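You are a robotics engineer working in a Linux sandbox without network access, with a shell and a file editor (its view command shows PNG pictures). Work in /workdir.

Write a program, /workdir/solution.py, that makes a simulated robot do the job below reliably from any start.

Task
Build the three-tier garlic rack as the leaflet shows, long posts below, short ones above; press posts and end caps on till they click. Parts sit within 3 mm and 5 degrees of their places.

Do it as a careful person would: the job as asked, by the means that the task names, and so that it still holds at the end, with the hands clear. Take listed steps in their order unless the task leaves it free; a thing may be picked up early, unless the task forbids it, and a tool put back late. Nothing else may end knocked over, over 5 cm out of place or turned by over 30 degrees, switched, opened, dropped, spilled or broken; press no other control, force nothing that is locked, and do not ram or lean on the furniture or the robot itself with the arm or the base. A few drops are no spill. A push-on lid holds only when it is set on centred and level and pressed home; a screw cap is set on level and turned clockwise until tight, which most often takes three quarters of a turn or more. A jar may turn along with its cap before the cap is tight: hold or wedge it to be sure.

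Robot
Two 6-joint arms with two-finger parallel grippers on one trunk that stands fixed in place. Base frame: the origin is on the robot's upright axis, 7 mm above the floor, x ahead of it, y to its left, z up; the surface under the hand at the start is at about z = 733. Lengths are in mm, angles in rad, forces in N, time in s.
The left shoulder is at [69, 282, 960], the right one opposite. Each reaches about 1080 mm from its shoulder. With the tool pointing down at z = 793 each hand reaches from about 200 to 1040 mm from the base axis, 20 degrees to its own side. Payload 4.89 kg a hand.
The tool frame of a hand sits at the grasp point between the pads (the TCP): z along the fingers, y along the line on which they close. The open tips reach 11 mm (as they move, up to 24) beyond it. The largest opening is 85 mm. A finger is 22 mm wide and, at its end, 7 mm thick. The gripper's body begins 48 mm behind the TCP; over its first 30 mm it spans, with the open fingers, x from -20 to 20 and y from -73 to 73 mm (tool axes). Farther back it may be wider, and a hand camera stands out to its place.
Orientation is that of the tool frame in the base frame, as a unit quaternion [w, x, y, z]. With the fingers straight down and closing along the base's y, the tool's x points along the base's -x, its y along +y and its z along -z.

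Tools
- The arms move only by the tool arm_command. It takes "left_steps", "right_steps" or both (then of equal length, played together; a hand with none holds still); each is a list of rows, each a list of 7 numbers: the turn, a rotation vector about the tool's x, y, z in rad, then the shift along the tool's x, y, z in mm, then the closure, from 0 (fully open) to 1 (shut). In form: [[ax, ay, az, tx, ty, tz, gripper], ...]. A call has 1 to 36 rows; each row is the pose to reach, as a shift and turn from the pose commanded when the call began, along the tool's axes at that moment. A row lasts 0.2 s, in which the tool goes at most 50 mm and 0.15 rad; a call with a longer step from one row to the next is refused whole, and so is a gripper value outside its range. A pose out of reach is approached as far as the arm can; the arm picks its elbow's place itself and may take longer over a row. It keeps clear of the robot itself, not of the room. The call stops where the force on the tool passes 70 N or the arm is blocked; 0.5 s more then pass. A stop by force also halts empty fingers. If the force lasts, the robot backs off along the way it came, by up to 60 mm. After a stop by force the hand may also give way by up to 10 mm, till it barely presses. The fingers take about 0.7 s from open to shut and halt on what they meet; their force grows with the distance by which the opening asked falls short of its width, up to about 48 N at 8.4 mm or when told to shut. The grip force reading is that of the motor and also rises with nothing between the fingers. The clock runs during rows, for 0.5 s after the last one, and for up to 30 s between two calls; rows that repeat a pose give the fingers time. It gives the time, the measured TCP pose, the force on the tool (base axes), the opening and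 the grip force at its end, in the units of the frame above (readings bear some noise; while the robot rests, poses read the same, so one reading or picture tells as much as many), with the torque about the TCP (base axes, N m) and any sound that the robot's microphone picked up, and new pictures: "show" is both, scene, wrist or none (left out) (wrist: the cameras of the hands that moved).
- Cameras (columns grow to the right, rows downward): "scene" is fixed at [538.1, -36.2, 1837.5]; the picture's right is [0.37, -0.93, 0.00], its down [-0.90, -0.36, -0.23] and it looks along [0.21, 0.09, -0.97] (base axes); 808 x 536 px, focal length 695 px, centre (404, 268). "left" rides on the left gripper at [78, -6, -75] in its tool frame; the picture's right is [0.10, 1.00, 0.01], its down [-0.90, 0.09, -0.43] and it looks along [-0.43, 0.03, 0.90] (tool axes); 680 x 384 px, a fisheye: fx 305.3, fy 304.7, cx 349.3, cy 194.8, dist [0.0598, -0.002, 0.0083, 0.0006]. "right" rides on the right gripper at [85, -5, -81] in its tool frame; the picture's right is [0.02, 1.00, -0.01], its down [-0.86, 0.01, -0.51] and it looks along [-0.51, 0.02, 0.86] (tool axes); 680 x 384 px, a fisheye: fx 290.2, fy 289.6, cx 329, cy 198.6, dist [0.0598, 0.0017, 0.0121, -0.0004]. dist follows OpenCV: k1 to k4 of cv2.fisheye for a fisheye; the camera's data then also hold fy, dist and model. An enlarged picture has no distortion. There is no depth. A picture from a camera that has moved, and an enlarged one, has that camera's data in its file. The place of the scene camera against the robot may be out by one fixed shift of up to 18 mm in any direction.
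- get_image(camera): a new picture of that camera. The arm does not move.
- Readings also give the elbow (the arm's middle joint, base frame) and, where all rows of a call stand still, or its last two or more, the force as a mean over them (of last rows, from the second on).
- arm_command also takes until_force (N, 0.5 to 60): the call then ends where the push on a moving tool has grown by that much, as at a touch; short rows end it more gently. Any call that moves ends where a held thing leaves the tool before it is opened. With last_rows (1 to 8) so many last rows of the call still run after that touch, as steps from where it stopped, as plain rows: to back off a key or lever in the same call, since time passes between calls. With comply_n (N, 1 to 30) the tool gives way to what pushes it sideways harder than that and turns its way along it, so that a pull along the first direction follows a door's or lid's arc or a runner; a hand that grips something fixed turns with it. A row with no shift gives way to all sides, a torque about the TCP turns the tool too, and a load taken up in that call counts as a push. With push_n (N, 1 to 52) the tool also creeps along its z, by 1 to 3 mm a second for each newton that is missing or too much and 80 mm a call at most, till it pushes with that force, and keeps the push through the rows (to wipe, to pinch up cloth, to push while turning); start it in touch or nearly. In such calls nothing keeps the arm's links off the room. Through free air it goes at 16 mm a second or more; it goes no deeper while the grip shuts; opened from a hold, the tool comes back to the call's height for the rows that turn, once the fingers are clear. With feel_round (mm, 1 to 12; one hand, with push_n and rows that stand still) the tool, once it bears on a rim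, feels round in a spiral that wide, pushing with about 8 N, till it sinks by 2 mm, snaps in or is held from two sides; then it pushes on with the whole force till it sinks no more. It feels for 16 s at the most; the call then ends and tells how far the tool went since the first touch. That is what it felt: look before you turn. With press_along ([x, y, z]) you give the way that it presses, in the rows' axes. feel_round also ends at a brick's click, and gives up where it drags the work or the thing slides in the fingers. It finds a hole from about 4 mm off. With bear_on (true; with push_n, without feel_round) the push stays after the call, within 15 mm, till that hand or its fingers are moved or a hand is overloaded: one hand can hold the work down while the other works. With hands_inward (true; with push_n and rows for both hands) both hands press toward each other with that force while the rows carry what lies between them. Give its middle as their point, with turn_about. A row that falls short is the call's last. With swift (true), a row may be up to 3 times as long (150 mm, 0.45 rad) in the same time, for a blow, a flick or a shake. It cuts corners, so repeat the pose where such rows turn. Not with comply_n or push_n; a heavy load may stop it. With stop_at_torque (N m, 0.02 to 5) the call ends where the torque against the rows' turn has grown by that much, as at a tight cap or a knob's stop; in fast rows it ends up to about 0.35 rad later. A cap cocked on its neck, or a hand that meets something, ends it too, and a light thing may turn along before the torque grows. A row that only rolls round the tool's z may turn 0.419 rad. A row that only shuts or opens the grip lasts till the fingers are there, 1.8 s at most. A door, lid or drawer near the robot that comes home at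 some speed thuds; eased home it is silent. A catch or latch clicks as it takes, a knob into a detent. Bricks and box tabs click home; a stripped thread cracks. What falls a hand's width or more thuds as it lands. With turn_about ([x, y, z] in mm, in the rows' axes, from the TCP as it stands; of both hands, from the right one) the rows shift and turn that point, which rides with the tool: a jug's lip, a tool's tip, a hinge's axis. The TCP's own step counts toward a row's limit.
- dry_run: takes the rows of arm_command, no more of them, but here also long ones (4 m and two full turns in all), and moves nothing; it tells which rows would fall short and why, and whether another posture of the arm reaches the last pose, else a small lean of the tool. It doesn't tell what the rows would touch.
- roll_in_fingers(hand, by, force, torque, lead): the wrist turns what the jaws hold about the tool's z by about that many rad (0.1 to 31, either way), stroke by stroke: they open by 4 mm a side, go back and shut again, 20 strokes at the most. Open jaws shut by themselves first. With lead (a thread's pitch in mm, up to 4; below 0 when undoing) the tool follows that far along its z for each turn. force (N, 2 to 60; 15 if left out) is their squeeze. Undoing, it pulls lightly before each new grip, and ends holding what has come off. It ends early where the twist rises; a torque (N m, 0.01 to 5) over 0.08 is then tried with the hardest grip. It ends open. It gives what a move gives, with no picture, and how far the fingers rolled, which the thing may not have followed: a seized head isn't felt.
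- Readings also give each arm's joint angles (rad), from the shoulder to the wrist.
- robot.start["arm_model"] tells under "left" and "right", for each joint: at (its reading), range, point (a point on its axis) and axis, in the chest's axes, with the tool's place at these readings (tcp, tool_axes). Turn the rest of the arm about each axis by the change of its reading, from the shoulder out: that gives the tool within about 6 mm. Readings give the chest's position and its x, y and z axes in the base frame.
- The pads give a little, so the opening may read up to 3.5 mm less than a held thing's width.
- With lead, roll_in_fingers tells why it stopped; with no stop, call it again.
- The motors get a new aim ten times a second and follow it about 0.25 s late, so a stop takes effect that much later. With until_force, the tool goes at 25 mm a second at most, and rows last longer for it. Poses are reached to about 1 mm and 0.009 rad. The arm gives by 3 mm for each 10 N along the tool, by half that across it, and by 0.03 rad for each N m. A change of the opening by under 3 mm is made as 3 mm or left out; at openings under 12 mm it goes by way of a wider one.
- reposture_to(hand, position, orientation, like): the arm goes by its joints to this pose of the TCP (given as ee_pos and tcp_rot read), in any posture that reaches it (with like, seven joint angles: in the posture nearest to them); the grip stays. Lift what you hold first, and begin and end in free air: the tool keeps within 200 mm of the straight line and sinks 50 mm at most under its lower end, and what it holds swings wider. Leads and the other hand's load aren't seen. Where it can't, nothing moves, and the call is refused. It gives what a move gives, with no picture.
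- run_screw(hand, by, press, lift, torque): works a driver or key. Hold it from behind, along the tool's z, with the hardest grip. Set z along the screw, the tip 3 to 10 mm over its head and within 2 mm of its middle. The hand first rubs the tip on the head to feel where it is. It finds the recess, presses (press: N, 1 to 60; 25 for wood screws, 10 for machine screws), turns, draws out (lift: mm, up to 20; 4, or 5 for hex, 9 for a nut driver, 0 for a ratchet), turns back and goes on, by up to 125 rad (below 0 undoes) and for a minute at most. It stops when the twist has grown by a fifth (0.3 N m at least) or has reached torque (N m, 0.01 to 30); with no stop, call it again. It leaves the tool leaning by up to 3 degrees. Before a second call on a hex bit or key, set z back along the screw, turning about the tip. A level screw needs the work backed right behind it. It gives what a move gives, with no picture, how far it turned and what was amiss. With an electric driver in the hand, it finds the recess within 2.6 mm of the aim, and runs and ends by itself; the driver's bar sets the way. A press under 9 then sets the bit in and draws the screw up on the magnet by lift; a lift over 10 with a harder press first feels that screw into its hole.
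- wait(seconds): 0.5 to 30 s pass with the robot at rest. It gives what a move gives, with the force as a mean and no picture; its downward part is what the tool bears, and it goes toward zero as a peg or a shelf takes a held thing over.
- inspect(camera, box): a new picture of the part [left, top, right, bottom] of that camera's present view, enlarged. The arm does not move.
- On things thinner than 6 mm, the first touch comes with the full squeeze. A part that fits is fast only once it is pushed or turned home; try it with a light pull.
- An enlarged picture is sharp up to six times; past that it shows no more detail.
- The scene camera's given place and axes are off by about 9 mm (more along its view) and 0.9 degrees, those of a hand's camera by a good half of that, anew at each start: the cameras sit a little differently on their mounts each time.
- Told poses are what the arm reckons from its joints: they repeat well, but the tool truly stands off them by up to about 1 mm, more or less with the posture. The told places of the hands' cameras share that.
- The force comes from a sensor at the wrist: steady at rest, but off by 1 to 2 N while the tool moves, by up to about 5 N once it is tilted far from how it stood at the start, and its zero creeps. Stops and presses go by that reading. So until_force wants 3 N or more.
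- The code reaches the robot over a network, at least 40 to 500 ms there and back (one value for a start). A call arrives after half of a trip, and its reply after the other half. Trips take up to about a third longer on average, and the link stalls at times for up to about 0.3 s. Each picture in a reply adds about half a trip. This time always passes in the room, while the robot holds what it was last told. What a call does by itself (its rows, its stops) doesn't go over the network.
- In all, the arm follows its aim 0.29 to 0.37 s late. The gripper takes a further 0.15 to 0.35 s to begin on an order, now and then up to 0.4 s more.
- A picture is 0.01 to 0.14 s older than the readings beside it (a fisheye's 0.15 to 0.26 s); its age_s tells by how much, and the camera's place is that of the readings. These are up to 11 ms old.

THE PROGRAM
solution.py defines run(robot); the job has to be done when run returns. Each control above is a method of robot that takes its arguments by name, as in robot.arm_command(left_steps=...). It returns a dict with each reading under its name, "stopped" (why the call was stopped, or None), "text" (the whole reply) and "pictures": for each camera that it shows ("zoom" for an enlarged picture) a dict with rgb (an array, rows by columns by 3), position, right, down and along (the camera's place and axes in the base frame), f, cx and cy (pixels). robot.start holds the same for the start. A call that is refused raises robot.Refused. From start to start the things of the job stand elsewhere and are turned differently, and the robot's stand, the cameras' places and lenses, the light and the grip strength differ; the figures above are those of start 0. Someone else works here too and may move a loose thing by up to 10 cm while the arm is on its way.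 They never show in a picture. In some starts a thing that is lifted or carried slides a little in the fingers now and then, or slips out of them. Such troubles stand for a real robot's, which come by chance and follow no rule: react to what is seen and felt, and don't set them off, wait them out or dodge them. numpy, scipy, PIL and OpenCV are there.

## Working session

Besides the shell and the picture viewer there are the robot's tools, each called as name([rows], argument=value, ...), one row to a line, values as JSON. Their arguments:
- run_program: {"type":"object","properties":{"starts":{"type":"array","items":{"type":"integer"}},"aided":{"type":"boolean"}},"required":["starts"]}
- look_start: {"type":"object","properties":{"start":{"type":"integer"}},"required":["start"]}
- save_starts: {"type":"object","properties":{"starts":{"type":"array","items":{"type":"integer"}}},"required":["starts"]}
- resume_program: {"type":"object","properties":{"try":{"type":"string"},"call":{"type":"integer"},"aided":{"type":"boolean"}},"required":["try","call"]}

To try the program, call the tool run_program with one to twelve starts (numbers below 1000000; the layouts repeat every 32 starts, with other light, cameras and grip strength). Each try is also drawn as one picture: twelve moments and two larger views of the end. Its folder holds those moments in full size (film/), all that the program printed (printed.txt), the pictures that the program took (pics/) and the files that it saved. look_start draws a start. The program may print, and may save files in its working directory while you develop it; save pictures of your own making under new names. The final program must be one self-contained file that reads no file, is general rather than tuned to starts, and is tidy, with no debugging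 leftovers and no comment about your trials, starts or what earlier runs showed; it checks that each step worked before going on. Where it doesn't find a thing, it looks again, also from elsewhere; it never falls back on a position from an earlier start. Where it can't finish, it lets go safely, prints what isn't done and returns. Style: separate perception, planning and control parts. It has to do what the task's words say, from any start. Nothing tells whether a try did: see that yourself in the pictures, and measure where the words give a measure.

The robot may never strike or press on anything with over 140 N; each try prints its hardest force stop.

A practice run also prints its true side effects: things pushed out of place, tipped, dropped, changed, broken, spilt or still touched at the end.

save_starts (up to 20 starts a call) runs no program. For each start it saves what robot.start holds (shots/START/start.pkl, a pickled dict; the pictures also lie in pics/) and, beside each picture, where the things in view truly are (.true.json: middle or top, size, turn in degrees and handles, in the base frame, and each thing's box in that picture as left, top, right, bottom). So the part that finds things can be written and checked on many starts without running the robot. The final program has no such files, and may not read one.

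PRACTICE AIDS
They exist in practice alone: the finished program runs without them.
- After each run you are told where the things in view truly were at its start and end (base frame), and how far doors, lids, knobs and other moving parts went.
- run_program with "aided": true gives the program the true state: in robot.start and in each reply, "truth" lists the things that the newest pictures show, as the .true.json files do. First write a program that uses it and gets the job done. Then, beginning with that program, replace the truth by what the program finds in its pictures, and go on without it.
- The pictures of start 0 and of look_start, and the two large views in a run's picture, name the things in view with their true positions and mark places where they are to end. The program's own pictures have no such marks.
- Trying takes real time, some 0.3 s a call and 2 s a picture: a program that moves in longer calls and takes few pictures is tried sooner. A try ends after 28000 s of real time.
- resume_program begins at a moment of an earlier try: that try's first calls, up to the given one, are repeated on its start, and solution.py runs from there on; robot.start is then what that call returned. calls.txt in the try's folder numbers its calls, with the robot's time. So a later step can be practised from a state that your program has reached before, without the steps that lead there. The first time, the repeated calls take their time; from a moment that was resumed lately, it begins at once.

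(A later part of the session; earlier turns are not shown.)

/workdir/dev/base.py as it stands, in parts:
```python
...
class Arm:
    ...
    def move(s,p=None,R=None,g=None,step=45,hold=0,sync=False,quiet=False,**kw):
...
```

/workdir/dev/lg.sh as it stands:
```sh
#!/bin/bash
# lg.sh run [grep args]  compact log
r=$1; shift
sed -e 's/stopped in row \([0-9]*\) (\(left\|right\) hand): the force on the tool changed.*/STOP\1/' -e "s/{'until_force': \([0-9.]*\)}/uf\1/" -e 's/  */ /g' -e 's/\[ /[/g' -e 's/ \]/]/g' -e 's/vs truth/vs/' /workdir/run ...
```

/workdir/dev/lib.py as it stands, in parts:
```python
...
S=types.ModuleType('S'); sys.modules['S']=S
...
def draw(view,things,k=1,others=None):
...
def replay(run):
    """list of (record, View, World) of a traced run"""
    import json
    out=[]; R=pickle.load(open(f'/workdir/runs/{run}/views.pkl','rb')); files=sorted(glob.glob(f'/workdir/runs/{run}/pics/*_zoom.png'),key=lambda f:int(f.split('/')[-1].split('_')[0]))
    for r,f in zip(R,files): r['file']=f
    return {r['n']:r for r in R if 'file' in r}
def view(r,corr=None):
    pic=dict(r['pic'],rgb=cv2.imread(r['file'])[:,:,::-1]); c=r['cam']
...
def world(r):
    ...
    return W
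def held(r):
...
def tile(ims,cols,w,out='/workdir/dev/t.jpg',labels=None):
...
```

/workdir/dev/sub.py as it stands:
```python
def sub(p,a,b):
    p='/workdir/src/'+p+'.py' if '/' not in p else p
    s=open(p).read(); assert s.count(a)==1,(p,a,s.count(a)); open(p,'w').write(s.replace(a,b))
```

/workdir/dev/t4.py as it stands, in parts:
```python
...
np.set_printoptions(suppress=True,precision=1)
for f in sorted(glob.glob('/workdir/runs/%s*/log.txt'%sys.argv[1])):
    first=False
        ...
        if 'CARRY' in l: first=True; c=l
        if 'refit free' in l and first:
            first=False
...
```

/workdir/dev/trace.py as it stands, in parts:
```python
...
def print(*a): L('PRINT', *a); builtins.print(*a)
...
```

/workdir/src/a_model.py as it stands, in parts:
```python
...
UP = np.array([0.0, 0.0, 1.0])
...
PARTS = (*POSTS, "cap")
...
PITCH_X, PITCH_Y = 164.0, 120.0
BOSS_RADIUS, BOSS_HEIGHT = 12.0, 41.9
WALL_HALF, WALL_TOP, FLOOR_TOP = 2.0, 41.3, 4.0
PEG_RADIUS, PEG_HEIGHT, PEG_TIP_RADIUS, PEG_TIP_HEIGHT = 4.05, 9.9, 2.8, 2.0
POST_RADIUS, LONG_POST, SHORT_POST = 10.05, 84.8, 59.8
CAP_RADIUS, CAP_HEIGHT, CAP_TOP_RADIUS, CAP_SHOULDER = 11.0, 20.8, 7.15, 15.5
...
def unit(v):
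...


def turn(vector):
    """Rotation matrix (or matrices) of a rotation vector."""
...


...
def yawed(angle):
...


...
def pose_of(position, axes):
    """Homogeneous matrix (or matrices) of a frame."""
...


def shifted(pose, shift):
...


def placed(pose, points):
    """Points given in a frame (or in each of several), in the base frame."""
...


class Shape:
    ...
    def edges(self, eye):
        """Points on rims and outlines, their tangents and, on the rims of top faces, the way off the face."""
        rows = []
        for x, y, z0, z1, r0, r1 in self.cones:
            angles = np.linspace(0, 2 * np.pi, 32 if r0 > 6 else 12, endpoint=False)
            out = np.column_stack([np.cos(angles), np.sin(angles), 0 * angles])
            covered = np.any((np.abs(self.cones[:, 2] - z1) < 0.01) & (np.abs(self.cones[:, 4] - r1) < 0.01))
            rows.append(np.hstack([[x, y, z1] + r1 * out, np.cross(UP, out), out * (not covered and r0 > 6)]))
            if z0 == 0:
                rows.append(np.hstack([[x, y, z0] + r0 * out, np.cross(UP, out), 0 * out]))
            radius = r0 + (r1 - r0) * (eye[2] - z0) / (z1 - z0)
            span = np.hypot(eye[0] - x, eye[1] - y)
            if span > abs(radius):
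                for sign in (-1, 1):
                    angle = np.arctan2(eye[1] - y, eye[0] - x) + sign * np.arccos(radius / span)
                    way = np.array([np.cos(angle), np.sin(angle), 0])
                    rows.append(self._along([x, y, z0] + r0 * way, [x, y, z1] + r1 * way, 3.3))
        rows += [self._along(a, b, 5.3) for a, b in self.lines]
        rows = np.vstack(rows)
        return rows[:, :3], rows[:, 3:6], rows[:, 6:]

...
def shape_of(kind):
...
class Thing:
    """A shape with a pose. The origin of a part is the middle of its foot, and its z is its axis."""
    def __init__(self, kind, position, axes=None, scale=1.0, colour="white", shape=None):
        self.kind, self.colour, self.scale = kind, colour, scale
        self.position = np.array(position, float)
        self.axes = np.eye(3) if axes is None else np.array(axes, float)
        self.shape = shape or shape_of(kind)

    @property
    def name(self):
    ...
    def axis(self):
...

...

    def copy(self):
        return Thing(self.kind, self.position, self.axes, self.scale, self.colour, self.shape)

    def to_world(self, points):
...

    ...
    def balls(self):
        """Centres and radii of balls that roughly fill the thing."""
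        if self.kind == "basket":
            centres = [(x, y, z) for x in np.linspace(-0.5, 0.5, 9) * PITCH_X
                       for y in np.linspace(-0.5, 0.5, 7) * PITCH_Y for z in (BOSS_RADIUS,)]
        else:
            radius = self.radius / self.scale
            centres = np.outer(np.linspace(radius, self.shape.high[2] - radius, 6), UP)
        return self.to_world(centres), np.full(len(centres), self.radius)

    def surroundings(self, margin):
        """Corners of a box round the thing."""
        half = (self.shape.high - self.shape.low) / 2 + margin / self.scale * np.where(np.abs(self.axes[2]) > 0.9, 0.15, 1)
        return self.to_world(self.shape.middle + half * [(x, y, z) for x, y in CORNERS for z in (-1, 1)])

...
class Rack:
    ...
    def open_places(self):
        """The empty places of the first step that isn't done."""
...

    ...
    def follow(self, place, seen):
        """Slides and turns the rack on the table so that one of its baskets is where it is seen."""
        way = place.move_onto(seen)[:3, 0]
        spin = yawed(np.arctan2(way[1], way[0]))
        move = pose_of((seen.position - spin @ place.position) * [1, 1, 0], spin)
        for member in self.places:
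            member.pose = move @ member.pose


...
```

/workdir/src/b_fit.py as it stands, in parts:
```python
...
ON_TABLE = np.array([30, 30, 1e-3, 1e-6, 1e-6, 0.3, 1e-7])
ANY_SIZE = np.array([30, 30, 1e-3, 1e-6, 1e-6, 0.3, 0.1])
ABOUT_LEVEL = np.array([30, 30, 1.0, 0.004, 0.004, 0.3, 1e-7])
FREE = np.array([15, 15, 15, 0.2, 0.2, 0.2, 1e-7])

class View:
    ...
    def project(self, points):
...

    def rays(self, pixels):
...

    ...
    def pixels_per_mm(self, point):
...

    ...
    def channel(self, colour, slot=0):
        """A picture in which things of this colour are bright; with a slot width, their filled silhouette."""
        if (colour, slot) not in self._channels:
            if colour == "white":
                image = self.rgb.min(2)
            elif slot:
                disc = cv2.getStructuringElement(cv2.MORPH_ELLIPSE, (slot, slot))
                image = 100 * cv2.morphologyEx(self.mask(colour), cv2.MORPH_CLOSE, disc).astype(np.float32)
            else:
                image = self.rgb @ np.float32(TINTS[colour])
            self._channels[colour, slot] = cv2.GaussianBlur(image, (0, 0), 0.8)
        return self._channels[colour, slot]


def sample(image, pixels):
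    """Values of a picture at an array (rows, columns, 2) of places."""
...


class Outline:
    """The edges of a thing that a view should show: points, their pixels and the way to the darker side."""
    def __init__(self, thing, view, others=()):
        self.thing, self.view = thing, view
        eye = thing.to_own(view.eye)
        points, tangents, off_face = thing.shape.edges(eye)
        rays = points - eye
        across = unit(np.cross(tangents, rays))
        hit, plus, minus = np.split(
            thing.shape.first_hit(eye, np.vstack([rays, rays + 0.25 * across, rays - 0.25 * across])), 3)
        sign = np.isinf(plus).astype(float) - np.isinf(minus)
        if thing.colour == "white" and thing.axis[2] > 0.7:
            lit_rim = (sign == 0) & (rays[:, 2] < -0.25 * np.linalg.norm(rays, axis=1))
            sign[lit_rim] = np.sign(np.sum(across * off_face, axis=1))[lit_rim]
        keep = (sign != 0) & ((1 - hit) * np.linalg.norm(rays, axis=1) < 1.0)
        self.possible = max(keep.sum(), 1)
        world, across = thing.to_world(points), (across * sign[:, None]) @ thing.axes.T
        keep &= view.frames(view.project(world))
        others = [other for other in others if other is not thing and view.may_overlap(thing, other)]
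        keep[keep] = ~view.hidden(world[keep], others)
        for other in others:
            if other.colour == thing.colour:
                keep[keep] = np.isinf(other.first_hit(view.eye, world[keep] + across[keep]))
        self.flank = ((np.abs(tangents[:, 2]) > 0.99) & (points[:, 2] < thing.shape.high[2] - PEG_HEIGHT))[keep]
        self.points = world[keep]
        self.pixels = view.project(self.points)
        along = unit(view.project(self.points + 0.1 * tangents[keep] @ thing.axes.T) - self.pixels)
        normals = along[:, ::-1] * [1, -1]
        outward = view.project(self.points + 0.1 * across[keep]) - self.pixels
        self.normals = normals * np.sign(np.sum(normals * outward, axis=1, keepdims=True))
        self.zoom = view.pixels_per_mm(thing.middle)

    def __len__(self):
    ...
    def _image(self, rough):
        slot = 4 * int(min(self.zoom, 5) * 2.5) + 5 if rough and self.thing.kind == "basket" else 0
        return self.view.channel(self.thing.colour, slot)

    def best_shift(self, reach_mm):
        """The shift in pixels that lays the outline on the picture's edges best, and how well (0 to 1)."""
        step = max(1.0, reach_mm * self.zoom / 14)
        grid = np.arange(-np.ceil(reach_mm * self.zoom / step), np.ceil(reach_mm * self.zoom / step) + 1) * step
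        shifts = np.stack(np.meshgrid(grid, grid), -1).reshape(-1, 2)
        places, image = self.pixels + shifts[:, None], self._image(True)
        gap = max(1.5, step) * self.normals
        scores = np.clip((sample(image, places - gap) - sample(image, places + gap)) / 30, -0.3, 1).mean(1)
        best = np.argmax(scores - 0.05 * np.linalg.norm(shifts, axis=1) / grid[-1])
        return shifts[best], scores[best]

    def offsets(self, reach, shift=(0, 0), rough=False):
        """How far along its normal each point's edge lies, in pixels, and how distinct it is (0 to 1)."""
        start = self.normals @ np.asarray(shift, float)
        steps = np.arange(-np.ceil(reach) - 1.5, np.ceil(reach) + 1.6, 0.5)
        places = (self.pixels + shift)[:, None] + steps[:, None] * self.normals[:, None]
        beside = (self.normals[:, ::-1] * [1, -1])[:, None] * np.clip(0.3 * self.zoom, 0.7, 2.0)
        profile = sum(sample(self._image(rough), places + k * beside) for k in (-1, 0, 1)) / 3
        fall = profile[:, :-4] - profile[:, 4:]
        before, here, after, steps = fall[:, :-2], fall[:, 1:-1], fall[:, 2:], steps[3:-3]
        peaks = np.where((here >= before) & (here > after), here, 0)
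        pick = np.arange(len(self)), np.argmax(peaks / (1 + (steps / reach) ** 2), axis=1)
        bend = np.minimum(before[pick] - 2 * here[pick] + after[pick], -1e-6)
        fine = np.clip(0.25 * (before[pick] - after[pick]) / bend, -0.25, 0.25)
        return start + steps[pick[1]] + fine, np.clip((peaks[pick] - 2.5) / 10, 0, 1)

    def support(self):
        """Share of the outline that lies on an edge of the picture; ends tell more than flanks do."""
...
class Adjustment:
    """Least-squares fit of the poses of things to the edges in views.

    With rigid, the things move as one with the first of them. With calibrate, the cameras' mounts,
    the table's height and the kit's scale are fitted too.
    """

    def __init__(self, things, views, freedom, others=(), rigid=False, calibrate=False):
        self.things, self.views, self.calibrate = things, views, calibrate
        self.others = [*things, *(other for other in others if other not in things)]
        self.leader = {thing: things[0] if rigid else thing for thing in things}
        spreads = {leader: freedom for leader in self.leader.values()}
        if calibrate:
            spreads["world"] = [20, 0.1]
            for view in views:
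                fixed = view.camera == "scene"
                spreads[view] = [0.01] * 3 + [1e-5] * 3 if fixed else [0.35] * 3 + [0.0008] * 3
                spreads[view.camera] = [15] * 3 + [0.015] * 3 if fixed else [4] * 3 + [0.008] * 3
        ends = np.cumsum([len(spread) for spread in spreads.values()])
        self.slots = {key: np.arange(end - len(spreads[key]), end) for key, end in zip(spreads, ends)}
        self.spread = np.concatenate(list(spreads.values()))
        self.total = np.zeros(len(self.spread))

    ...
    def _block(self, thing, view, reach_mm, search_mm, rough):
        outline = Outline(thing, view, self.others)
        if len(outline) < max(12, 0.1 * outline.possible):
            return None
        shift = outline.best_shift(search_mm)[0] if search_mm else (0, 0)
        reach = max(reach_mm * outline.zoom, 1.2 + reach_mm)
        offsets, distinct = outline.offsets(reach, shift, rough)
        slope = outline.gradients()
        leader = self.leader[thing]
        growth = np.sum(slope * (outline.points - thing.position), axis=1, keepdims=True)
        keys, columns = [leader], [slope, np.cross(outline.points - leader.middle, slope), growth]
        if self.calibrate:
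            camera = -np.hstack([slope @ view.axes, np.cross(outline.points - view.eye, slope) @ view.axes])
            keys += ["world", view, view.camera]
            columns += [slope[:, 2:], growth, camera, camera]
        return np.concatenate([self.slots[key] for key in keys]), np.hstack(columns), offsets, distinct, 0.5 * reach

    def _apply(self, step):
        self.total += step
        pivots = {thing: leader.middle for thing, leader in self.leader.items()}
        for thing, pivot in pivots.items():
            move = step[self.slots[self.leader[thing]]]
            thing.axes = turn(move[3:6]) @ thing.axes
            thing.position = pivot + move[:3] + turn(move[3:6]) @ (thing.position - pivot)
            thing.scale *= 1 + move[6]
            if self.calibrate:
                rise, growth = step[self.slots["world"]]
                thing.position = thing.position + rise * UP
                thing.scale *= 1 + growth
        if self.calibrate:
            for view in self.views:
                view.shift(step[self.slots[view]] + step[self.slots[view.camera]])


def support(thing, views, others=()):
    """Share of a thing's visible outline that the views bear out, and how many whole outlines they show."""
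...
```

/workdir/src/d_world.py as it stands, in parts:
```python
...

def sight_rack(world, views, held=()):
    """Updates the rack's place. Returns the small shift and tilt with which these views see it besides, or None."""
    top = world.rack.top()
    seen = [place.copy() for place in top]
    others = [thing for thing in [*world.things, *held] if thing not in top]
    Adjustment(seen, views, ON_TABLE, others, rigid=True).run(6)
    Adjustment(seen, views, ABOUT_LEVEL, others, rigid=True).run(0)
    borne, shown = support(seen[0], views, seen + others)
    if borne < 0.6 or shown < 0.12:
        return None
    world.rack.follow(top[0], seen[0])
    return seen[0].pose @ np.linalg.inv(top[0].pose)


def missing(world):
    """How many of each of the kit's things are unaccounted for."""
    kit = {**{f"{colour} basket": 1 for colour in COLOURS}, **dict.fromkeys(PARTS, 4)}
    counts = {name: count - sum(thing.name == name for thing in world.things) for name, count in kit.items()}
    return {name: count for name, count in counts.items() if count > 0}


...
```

View /workdir/dev/t.jpg

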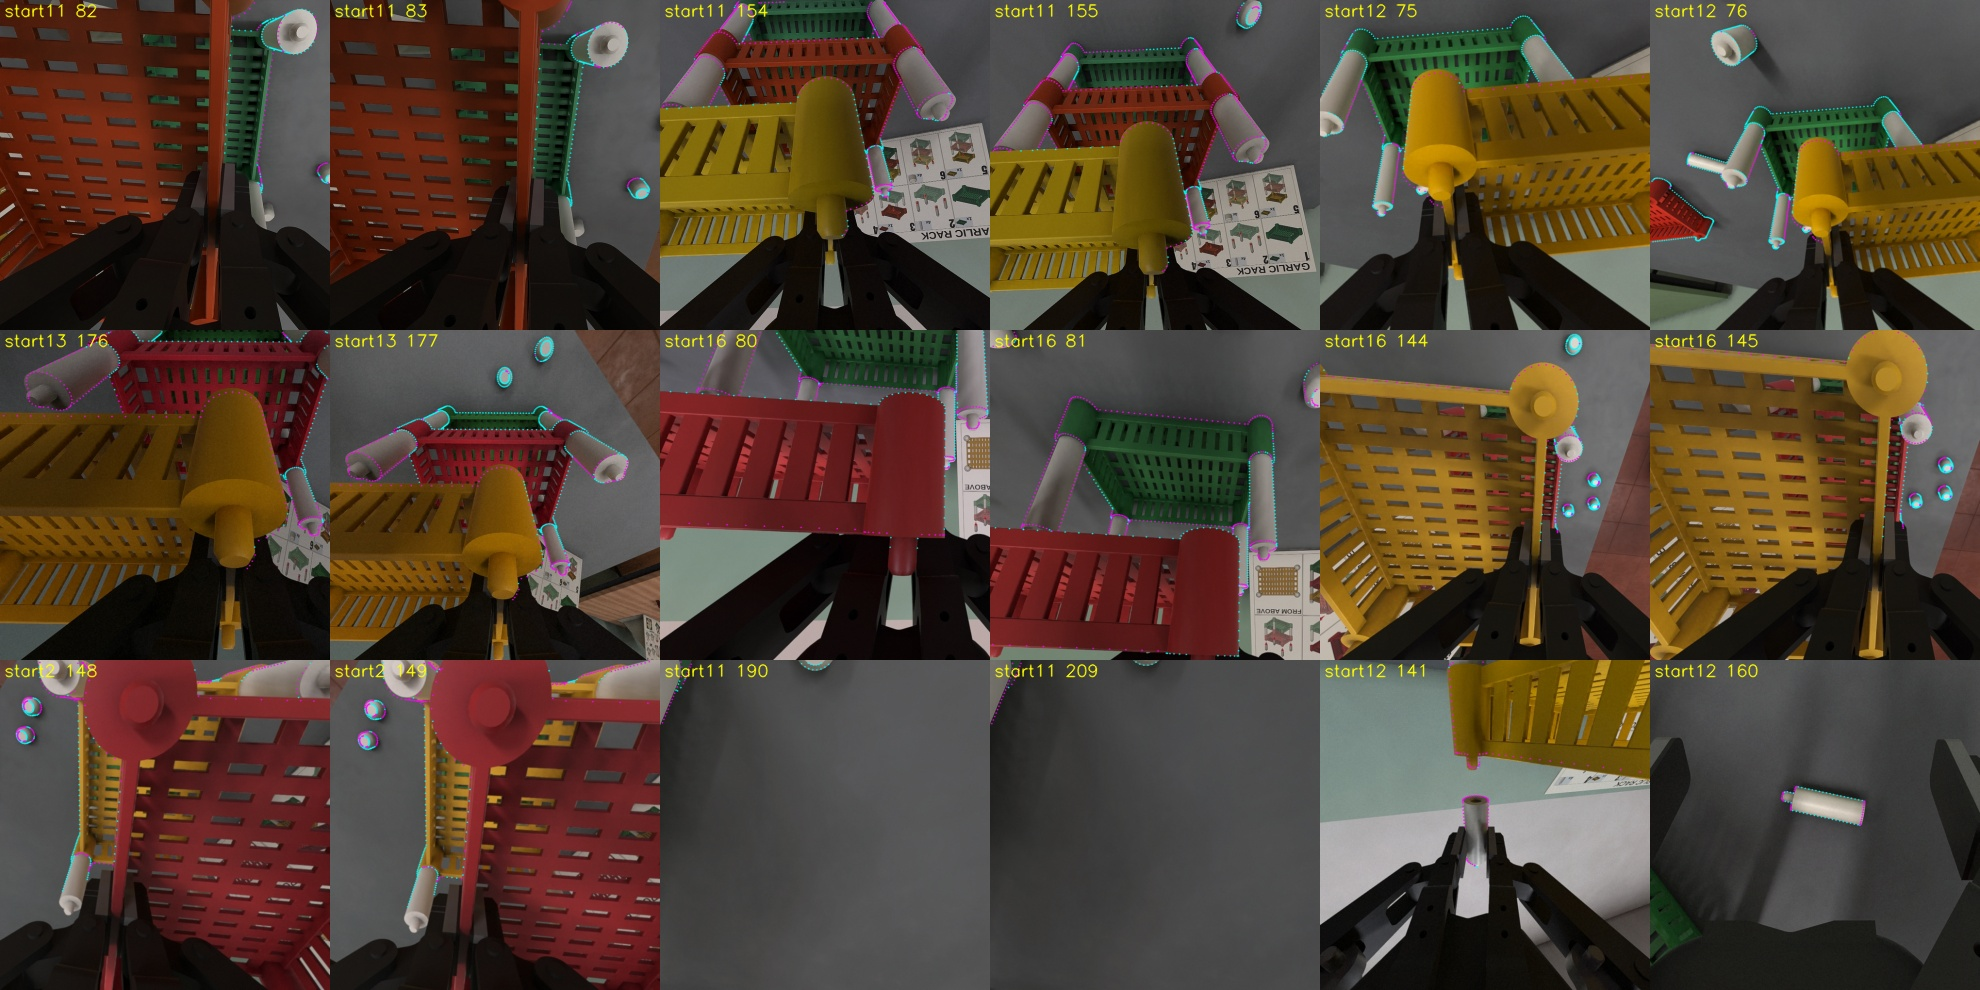

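```bash
cd /workdir/dev
python - <<'E'
from sub import sub
sub('a_model','''                rows.append(np.hstack([[x, y, z0] + r0 * out, np.cross(UP, out), 0 * out]))''','''                rows.append(np.hstack([[x, y, z0] + r0 * out, np.cross(UP, out), out]))''')
sub('a_model','on the rims of top faces,','on the rims of end faces,')
sub('a_model','BOSS_RADIUS, BOSS_HEIGHT = 12.0, 41.9','BOSS_RADIUS, BOSS_HEIGHT = 12.0, 42.0')
sub('a_model','10.05, 84.8, 59.8','10.05, 85.0, 60.0')
sub('a_model','''        self.shape = shape or shape_of(kind)
''','''        self.shape = shape or shape_of(kind)
        self.shaded = False  # in the hand's shadow, a thing may be darker as well as brighter than what is behind it
''')
sub('a_model','''    def copy(self):
        return Thing(self.kind, self.position, self.axes, self.scale, self.colour, self.shape)
''','''    def copy(self, move=np.eye(4), shaded=False):
        twin = Thing(self.kind, self.position, self.axes, self.scale, self.colour, self.shape)
        twin.pose, twin.shaded = move @ self.pose, shaded
        return twin
''')
sub('a_model','''            centres = [(x, y, z) for x in np.linspace(-0.5, 0.5, 9) * PITCH_X
                       for y in np.linspace(-0.5, 0.5, 7) * PITCH_Y for z in (BOSS_RADIUS,)]''','''            centres = [(x, y, BOSS_RADIUS) for x in np.linspace(-0.5, 0.5, 9) * PITCH_X
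                       for y in np.linspace(-0.5, 0.5, 7) * PITCH_Y]''')
sub('a_model','''        half = (self.shape.high - self.shape.low) / 2 + margin / self.scale * np.where(np.abs(self.axes[2]) > 0.9, 0.15, 1)
''','''        margins = margin * np.where(np.abs(self.axes[2]) > 0.9, 0.15, 1) + 5
        half = (self.shape.high - self.shape.low) / 2 + margins / self.scale
''')
sub('a_model','''        """Corners of a box round the thing."""''','''        """Corners of a box round the thing, with a margin to the sides."""''')
sub('b_fit','''        if thing.colour == "white" and thing.axis[2] > 0.7:
            lit_rim = (sign == 0) & (rays[:, 2] < -0.25 * np.linalg.norm(rays, axis=1))
            sign[lit_rim] = np.sign(np.sum(across * off_face, axis=1))[lit_rim]
''','''        if thing.shaded or (thing.colour == "white" and thing.axis[2] > 0.7):
            rim = (sign == 0) & (thing.shaded | (unit(rays)[:, 2] < -0.25))
            sign[rim] = np.sign(np.sum(across * off_face, axis=1))[rim]
''')
sub('b_fit','''        self.zoom = view.pixels_per_mm(thing.middle)
''','''        self.zoom = view.pixels_per_mm(self.points.mean(0) if keep.any() else thing.middle)
''')
sub('b_fit','''        return self.view.channel(self.thing.colour, slot)

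''','''        return self.view.channel(None if self.thing.shaded else self.thing.colour, slot)

    def _contrast(self, inside, outside):
        return np.linalg.norm(inside - outside, axis=-1) / 1.5 if self.thing.shaded else inside - outside

    def matches(self, places, gap):
        """How well (up to 1) the outline lies on edges when it is put at each row of pixels."""
        image, gap = self._image(True), max(1.5, gap) * self.normals
        return np.clip(self._contrast(sample(image, places - gap), sample(image, places + gap)) / 30, -0.3, 1).mean(1)

''')
sub('b_fit','''        places, image = self.pixels + shifts[:, None], self._image(True)
        gap = max(1.5, step) * self.normals
        scores = np.clip((sample(image, places - gap) - sample(image, places + gap)) / 30, -0.3, 1).mean(1)
''','''        scores = self.matches(self.pixels + shifts[:, None], step)
''')
sub('b_fit','fall = profile[:, :-4] - profile[:, 4:]','fall = self._contrast(profile[:, :-4], profile[:, 4:])')
sub('b_fit','''            if colour == "white":
''','''            if colour is None:
                image = self.rgb
            elif colour == "white":
''')
sub('b_fit','''rigid=False, calibrate=False):
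        self.things, self.views, self.calibrate = things, views, calibrate''','''rigid=False, calibrate=False, axes=np.eye(3)):
        self.things, self.views, self.calibrate, self.axes = things, views, calibrate, axes''')
sub('b_fit','''    With rigid, the things move as one with the first of them. With calibrate, the cameras' mounts,
    the table's height and the kit's scale are fitted too.''','''    The freedom holds along and about the axes. With rigid, the things move as one with the first of
    them. With calibrate, the cameras' mounts, the table's height and the kit's scale are fitted too.''')
sub('b_fit','''        keys, columns = [leader], [slope, np.cross(outline.points - leader.middle, slope), growth]
''','''        keys = [leader]
        columns = [slope @ self.axes, np.cross(outline.points - leader.middle, slope) @ self.axes, growth]
''')
sub('b_fit','''        return np.concatenate([self.slots[key] for key in keys]), np.hstack(columns), offsets, distinct, 0.5 * reach''','''        weights = distinct / max(1.0, 0.3 * outline.zoom) ** 2
        return np.concatenate([self.slots[key] for key in keys]), np.hstack(columns), offsets, weights, 0.5 * reach''')
sub('b_fit','''            thing.axes = turn(move[3:6]) @ thing.axes
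            thing.position = pivot + move[:3] + turn(move[3:6]) @ (thing.position - pivot)
''','''            spin = turn(self.axes @ move[3:6])
            thing.axes = spin @ thing.axes
            thing.position = pivot + self.axes @ move[:3] + spin @ (thing.position - pivot)
''')
sub('b_fit','''ABOUT_LEVEL = np.array([30, 30, 1.0, 0.004, 0.004, 0.3, 1e-7])
''','''NUDGED = np.array([1.0, 1.0, 0.7, 0.003, 0.003, 0.008, 1e-7])
SLID = np.array([10, 0.5, 10, 0.005, 0.2, 0.005, 1e-7])  # between the pads, in the tool's axes
''')
s=open('/workdir/src/d_world.py').read()
a=s.index('def sight_rack'); b=s.index('def missing')
s=s[:a]+'''def slid_guesses(held, tool, view):
    """The likeliest poses to which a thing may have slid and turned between the pads."""
    steps = np.arange(-20, 21) * 0.6
    shifts = np.array([[x, 0, z] for x in steps for z in steps]) @ tool[:3, :3].T
    pads, guesses = shifted(tool, 12 * tool[:3, 2]), []
    for angle in np.arange(-12, 13) * min(1.5 / held.reach, 0.05):
        guess = held.copy(pads @ pose_of([0, 0, 0], turn([0, angle, 0])) @ np.linalg.inv(pads), shaded=True)
        outline = Outline(guess, view)
        if len(outline) >= 12:
            scores = outline.matches(view.project(outline.points + shifts[:, None]), 0.4 * outline.zoom)
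            guess.position += shifts[np.argmax(scores)]
            guesses.append((scores.max(), guess))
    return [guess for _, guess in sorted(guesses, key=lambda pair: -pair[0])[:5]]


def sight_held(held, tool, view):
    """Updates the pose of a held thing. It is taken to have slid only where the view clearly shows that."""
    best = held.copy(shaded=True)
    Adjustment([best], [view], NUDGED).run(0)
    best_support, whole = support(best, [view])
    if best_support < 0.9:
        best_support = max(best_support + 0.12, 0.65)
        for guess in slid_guesses(held, tool, view):
            Adjustment([guess], [view], SLID, axes=tool[:3, :3]).run(0)
            borne, shown = support(guess, [view])
            if borne > best_support and shown > 0.7 * whole:
                best, best_support = guess, borne
    held.pose = best.pose


def sight_rack(world, views, held=()):
    """Updates the rack's place. Returns the small tilt with which these views see it besides, or None."""
    top = world.rack.top()
    others = [thing for thing in [*world.things, *held] if thing not in top]
    best, best_support = None, 0.6
    for search_mm in (0, 8):
        seen = [place.copy(shaded=place.kind in PARTS) for place in top]
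        if search_mm:
            Adjustment(seen, views, ON_TABLE, others, rigid=True).run(search_mm)
        Adjustment(seen, views, NUDGED, others, rigid=True).run(2)
        borne, shown = np.transpose([support(member, views, seen + others) for member in seen])
        shown[0] *= 4
        if shown.sum() > 0.5 and borne @ shown > best_support * shown.sum():
            best, best_support = seen[0], borne @ shown / shown.sum()
        if best_support > 0.85:
            break
    if best is None:
        return None
    world.rack.follow(top[0], best)
    return best.pose @ np.linalg.inv(top[0].pose)


'''+s[b:]
open('/workdir/src/d_world.py','w').write(s)
sub('a_model','''        """Slides and turns the rack on the table so that one of its baskets is where it is seen."""''','''        """Shifts the rack and turns it about the upright so that one of its baskets is where it is seen."""''')
sub('a_model','move = pose_of((seen.position - spin @ place.position) * [1, 1, 0], spin)','move = pose_of(seen.position - spin @ place.position, spin)')
E
cat > t5.py <<'E'
from lib import *
import re
rng=np.random.default_rng(0); rows=[]
for d in sorted(glob.glob('/workdir/runs/%s*'%sys.argv[1])):
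    run=d.split('/')[-1]; R=replay(run); first=False; ns=[]
    for l in open(d+'/log.txt'):
        if 'CARRY' in l: first=True
        if ('refit free' in l or ' held ' in l) and first: first=False; ns.append(int(l[1:].split()[0]))
    for n in ns:
        r=R[n]; h=r['cam']!='scene' and held(r)
        if not h: continue
        v=view(r); tool=r['arms'][r['cam']][0]; a=h.copy(); t0=time.time(); S.sight_held(a,tool,v); dt=time.time()-t0
        sup=S.support(a.copy(shaded=True),[v]); errs=[]
        feet=lambda t: t.to_world(np.c_[t.shape.cones[::3,:2],0*t.shape.cones[::3,0]]) if t.kind=='basket' else t.position[None]
        for k in range(3):
            b=a.copy(); m=S.pose_of(rng.uniform(-6,6,3)*[1,0,1],S.turn([0,rng.uniform(-1,1)*min(.2,10/h.reach),0])); b.pose=tool@m@np.linalg.inv(tool)@b.pose
            S.sight_held(b,tool,v); errs.append(np.linalg.norm((feet(b)-feet(a))[:,:2],axis=1).max())
        dd=a.position-h.position; tl=1000*(a.axis-h.axis)[:2]
        rows.append((h.kind,sup[0],*dd,*tl,*errs))
        if sup[0]<.75 or np.abs(dd).max()>2 or max(errs)>1.3: print(run[4:],n,h.kind,'d',dd.round(1),tl.round(),'sup',np.round(sup,2),'rec',np.round(errs,1),'%.1fs'%dt,flush=True)
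for k in ('basket',*S.PARTS):
    A=np.array([r[1:] for r in rows if r[0]==k]); print(k,len(A),'mean',A[:,:6].mean(0).round(2),'sd',A[:,:6].std(0).round(2),'rec<1.3',(A[:,6:]<1.3).mean().round(2),np.median(A[:,6:]).round(2))
E
python t5.py 010
```

```text
start13 31 basket d [ 0.5 -0.6 -0.1] [ 0. -0.] sup [0.92 0.1 ] rec [1.4 2.4 1.7] 0.0s
start13 164 short post d [-0.9 -0.2 -0.2] [ 2. -3.] sup [1.   0.43] rec [0.7 4.6 3.2] 0.0s
start16 92 short post d [-0.2 -0.3 -0.2] [4. 4.] sup [0.99 0.87] rec [8.3 8.4 8.3] 0.0s
start16 244 cap d [-1.2 -1.4  0.2] [-0.  0.] sup [1.   0.75] rec [1.5 1.5 1.5] 0.0s
start2 124 short post d [-0.  -0.1 -0.4] [ 0. -5.] sup [0.81 0.74] rec [2.8 1.4 0.6] 0.2s
start2 134 short post d [-0.5  0.4 -1.2] [ 3. -0.] sup [0.99 0.77] rec [10.8 21.1 21.3] 0.0s
start2 148 basket d [-0.8 -0.2 -0.1] [1. 1.] sup [0.92 0.14] rec [3.  1.1 1.5] 0.0s
start3 177 basket d [ 0.2  0.2 -0.8] [-2.  1.] sup [0.96 0.28] rec [0.1 3.  0.5] 0.0s
basket 15 mean [ 0.94 -0.25 -0.06 -0.26  0.22 -1.79] sd [0.03 0.48 0.53 0.67 1.65 6.01] rec<1.3 0.87 0.18
long post 25 mean [ 0.95 -0.11 -0.03 -0.21  0.69 -0.38] sd [0.04 0.45 0.37 0.48 1.41 3.97] rec<1.3 1.0 0.11
short post 28 mean [ 0.95 -0.15 -0.03 -0.41  1.15 -0.09] sd [0.04 0.56 0.3  0.48 1.71 3.85] rec<1.3 0.88 0.16
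cap 23 mean [ 0.97 -0.43 -0.15 -0.01  0.73 -0.01] sd [0.02 0.35 0.36 0.39 0.33 0.38] rec<1.3 0.96 0.26
```

```bash
cd /workdir/dev && cat > t2.py <<'E'
from lib import *
sel=[('010_start16',92),('010_start2',134),('010_start13',164),('010_start2',148)]
rng=np.random.default_rng(1); ims=[];lab=[]
for run,n in sel:
    r=replay(run)[n]; v=view(r); h=held(r); tool=r['arms'][r['cam']][0]; a=h.copy(); S.sight_held(a,tool,v)
    ims.append(draw(v,[a.copy(shaded=True)])); lab.append(f'{run[4:]} {n}')
    for k in range(8):
        b=a.copy(); m=S.pose_of(rng.uniform(-6,6,3)*[1,0,1],S.turn([0,rng.uniform(-1,1)*min(.2,10/h.reach),0])); b.pose=tool@m@np.linalg.inv(tool)@b.pose
        s0=S.support(b.copy(shaded=True),[v]); S.sight_held(b,tool,v); e=b.position-a.position
        print(run,n,e.round(1),np.round(s0,2),np.round(S.support(b.copy(shaded=True),[v]),2))
        if np.linalg.norm(e)>2: break
    ims.append(draw(v,[b.copy(shaded=True)])); lab.append('rec')
tile(ims,4,450,labels=lab)
E
python t2.py
```

```text
010_start16 92 [ 6.7 -3.8 -0.8] [0.6 1. ] [1.   0.97]
010_start2 134 [ 9.4 19.5  0.9] [0.53 0.75] [1.   0.95]
010_start13 164 [ 0.6  0.2 -1.2] [0.37 0.51] [0.97 0.44]
010_start13 164 [ 0.   0.  -0.1] [0.21 0.34] [1.   0.43]
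010_start13 164 [ 0.   0.  -0.1] [0.04 0.28] [1.   0.43]
010_start13 164 [-0.   0.  -0.1] [0.38 0.47] [1.   0.43]
010_start13 164 [ 0.   0.  -0.1] [0.39 0.55] [1.   0.43]
010_start13 164 [ 0.   0.  -0.1] [0.03 0.37] [1.   0.43]
010_start13 164 [ 0.   0.  -0.1] [0.42 0.49] [1.   0.43]
010_start13 164 [ 0.   0.  -0.1] [0.04 0.32] [1.   0.43]
010_start2 148 [ 1.2 -0.9  3.1] [0.38 0.14] [0.95 0.14]
```

View /workdir/dev/t.jpg

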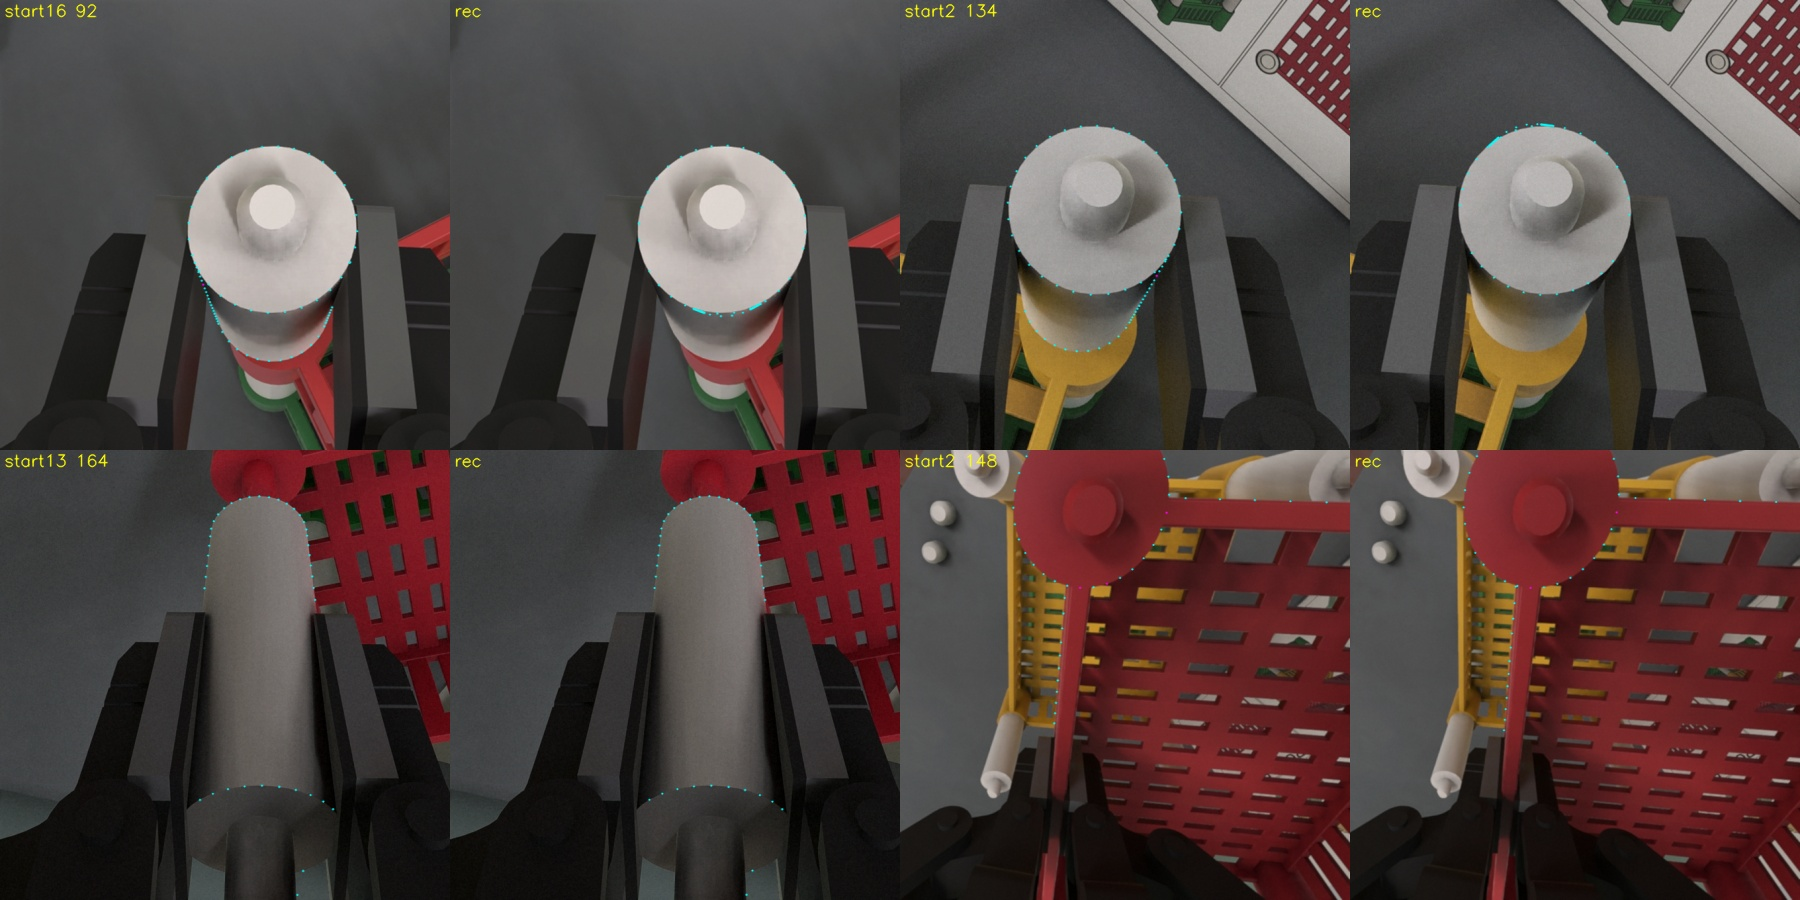

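```bash
cd /workdir/dev && python - <<'E'
from sub import sub
sub('a_model','out * (not covered and r0 > 6)]))','r1 * out * (not covered)]))')
sub('a_model','np.cross(UP, out), out]))','np.cross(UP, out), r0 * out]))')
sub('a_model','on the rims of end faces, the way off the face.','on the rims of end faces, their radius vectors.')
sub('b_fit','''            rim = (sign == 0) & (thing.shaded | (unit(rays)[:, 2] < -0.25))
            sign[rim] = np.sign(np.sum(across * off_face, axis=1))[rim]
''','''            lit = (unit(rays)[:, 2] < -0.25) & (np.linalg.norm(spokes, axis=1) > PEG_RADIUS)
            rim = (sign == 0) & (thing.shaded | lit)
            sign[rim] = np.sign(np.sum(across * spokes, axis=1))[rim]
''')
sub('b_fit','points, tangents, off_face =','points, tangents, spokes =')
sub('d_world','''            if borne > best_support and shown > 0.7 * whole:
''','''            borne -= np.linalg.norm(guess.position - held.position) / 300
            if borne > best_support and shown > 0.7 * whole:
''')
E
python t5.py 010
cat > t6.py <<'E'
from lib import *
rng=np.random.default_rng(0); rows=[]
for d in sorted(glob.glob('/workdir/runs/%s*'%sys.argv[1])):
    run=d.split('/')[-1]; R=replay(run); ns=[int(l[1:].split()[0]) for l in open(d+'/log.txt') if '  rack ' in l]
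    for n in ns:
        r=R[n]; h=r['cam']!='scene' and held(r)
        if not h: continue
        v=view(r); res=[]
        for k in range(3):
            w=world(r); goal=min(w.rack.open_places(),key=lambda p:np.linalg.norm(p.position-h.position))
            if k:
                t=w.rack.top()[0]; u=t.copy(); u.position+=rng.uniform(-4,4,3)*[1,1,.3]; u.axes=S.yawed(rng.uniform(-.03,.03))@u.axes; w.rack.follow(t,u)
            b=S.sight_rack(w,[v],[h])
            if b is None: res.append(np.full((1,3),np.nan)); continue
            res.append(S.placed(b,goal.to_world(np.c_[goal.shape.cones[::3,:2],0*goal.shape.cones[::3,0]])))
            if not k:
                seen=[p.copy(b,p.kind!='basket') for p in w.rack.top()]; sup=np.array([S.support(p,[v],seen+[h]+[t for t in w.things if t not in w.rack.top()]) for p in seen])
        e=[np.linalg.norm((x-res[0])[:,:2],axis=1).max() for x in res[1:]]; rows+=e
        if not max(e)<.9 or sup[0,0]<.85: print(run[4:],n,h.kind,np.round(e,1),sup.T.round(2).tolist(),flush=True)
print(len(rows),np.nanpercentile(rows,[50,90,99]))
E
python t6.py 010
```

```text
start11 56 long post d [-0.4  0.3 -0.3] [-1. -4.] sup [0.8  0.61] rec [1.9 0.3 0.5] 0.2s
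start13 164 short post d [-0.9 -0.2 -0.2] [ 2. -3.] sup [1.   0.41] rec [0.7 7.5 3.1] 0.0s
start16 244 cap d [-1.2 -1.4  0.2] [-0.  0.] sup [1.   0.75] rec [1.5 1.5 0.8] 0.0s
start2 124 short post d [-0.  -0.1 -0.4] [ 0. -5.] sup [0.81 0.74] rec [2.8 1.4 0.6] 0.2s
start2 134 short post d [-0.5  0.4 -1.2] [3. 0.] sup [0.94 0.8 ] rec [ 0.  21.2  0.1] 0.0s
basket 15 mean [ 0.93 -0.26 -0.04 -0.05  0.17 -2.64] sd [0.04 0.48 0.49 0.64 1.96 8.78] rec<1.3 1.0 0.15
long post 25 mean [ 0.92 -0.15 -0.03 -0.13  0.56 -0.33] sd [0.05 0.45 0.36 0.48 1.34 3.9 ] rec<1.3 0.99 0.11
short post 28 mean [ 0.93 -0.23 -0.02 -0.29  0.73  0.23] sd [0.06 0.58 0.3  0.48 1.38 2.6 ] rec<1.3 0.94 0.13
cap 23 mean [ 0.97 -0.43 -0.15 -0.01  0.73 -0.01] sd [0.02 0.35 0.36 0.39 0.33 0.38] rec<1.3 0.97 0.26
start11 142 short post [0.  0.9] [[1.0, 0.0, 0.0, 0.0], [0.27, 0.0, 0.0, 0.0]]
start12 26 long post [0.7 1.6] [[0.77], [0.48]]
start12 106 short post [1.  0.1] [[1.0, 0.0], [0.38, 0.0]]
start13 40 long post [0.1 1. ] [[0.99], [0.3]]
start13 105 short post [0.3 1.2] [[1.0], [0.29]]
start16 145 basket [6.  0.3] [[0.9, 0.0, 0.0, 0.0, 0.94], [0.12, 0.0, 0.0, 0.0, 0.78]]
start2 180 cap [nan nan] [[0.98, 0.0], [0.43, 0.0]]
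start3 189 cap [2.2 0.6] [[1.0], [0.34]]
start3 195 cap [0.8 1.3] [[0.99], [0.34]]
start3 201 cap [1.7 0.5] [[1.0], [0.34]]
186 [0.103 0.468 1.8  ]
```

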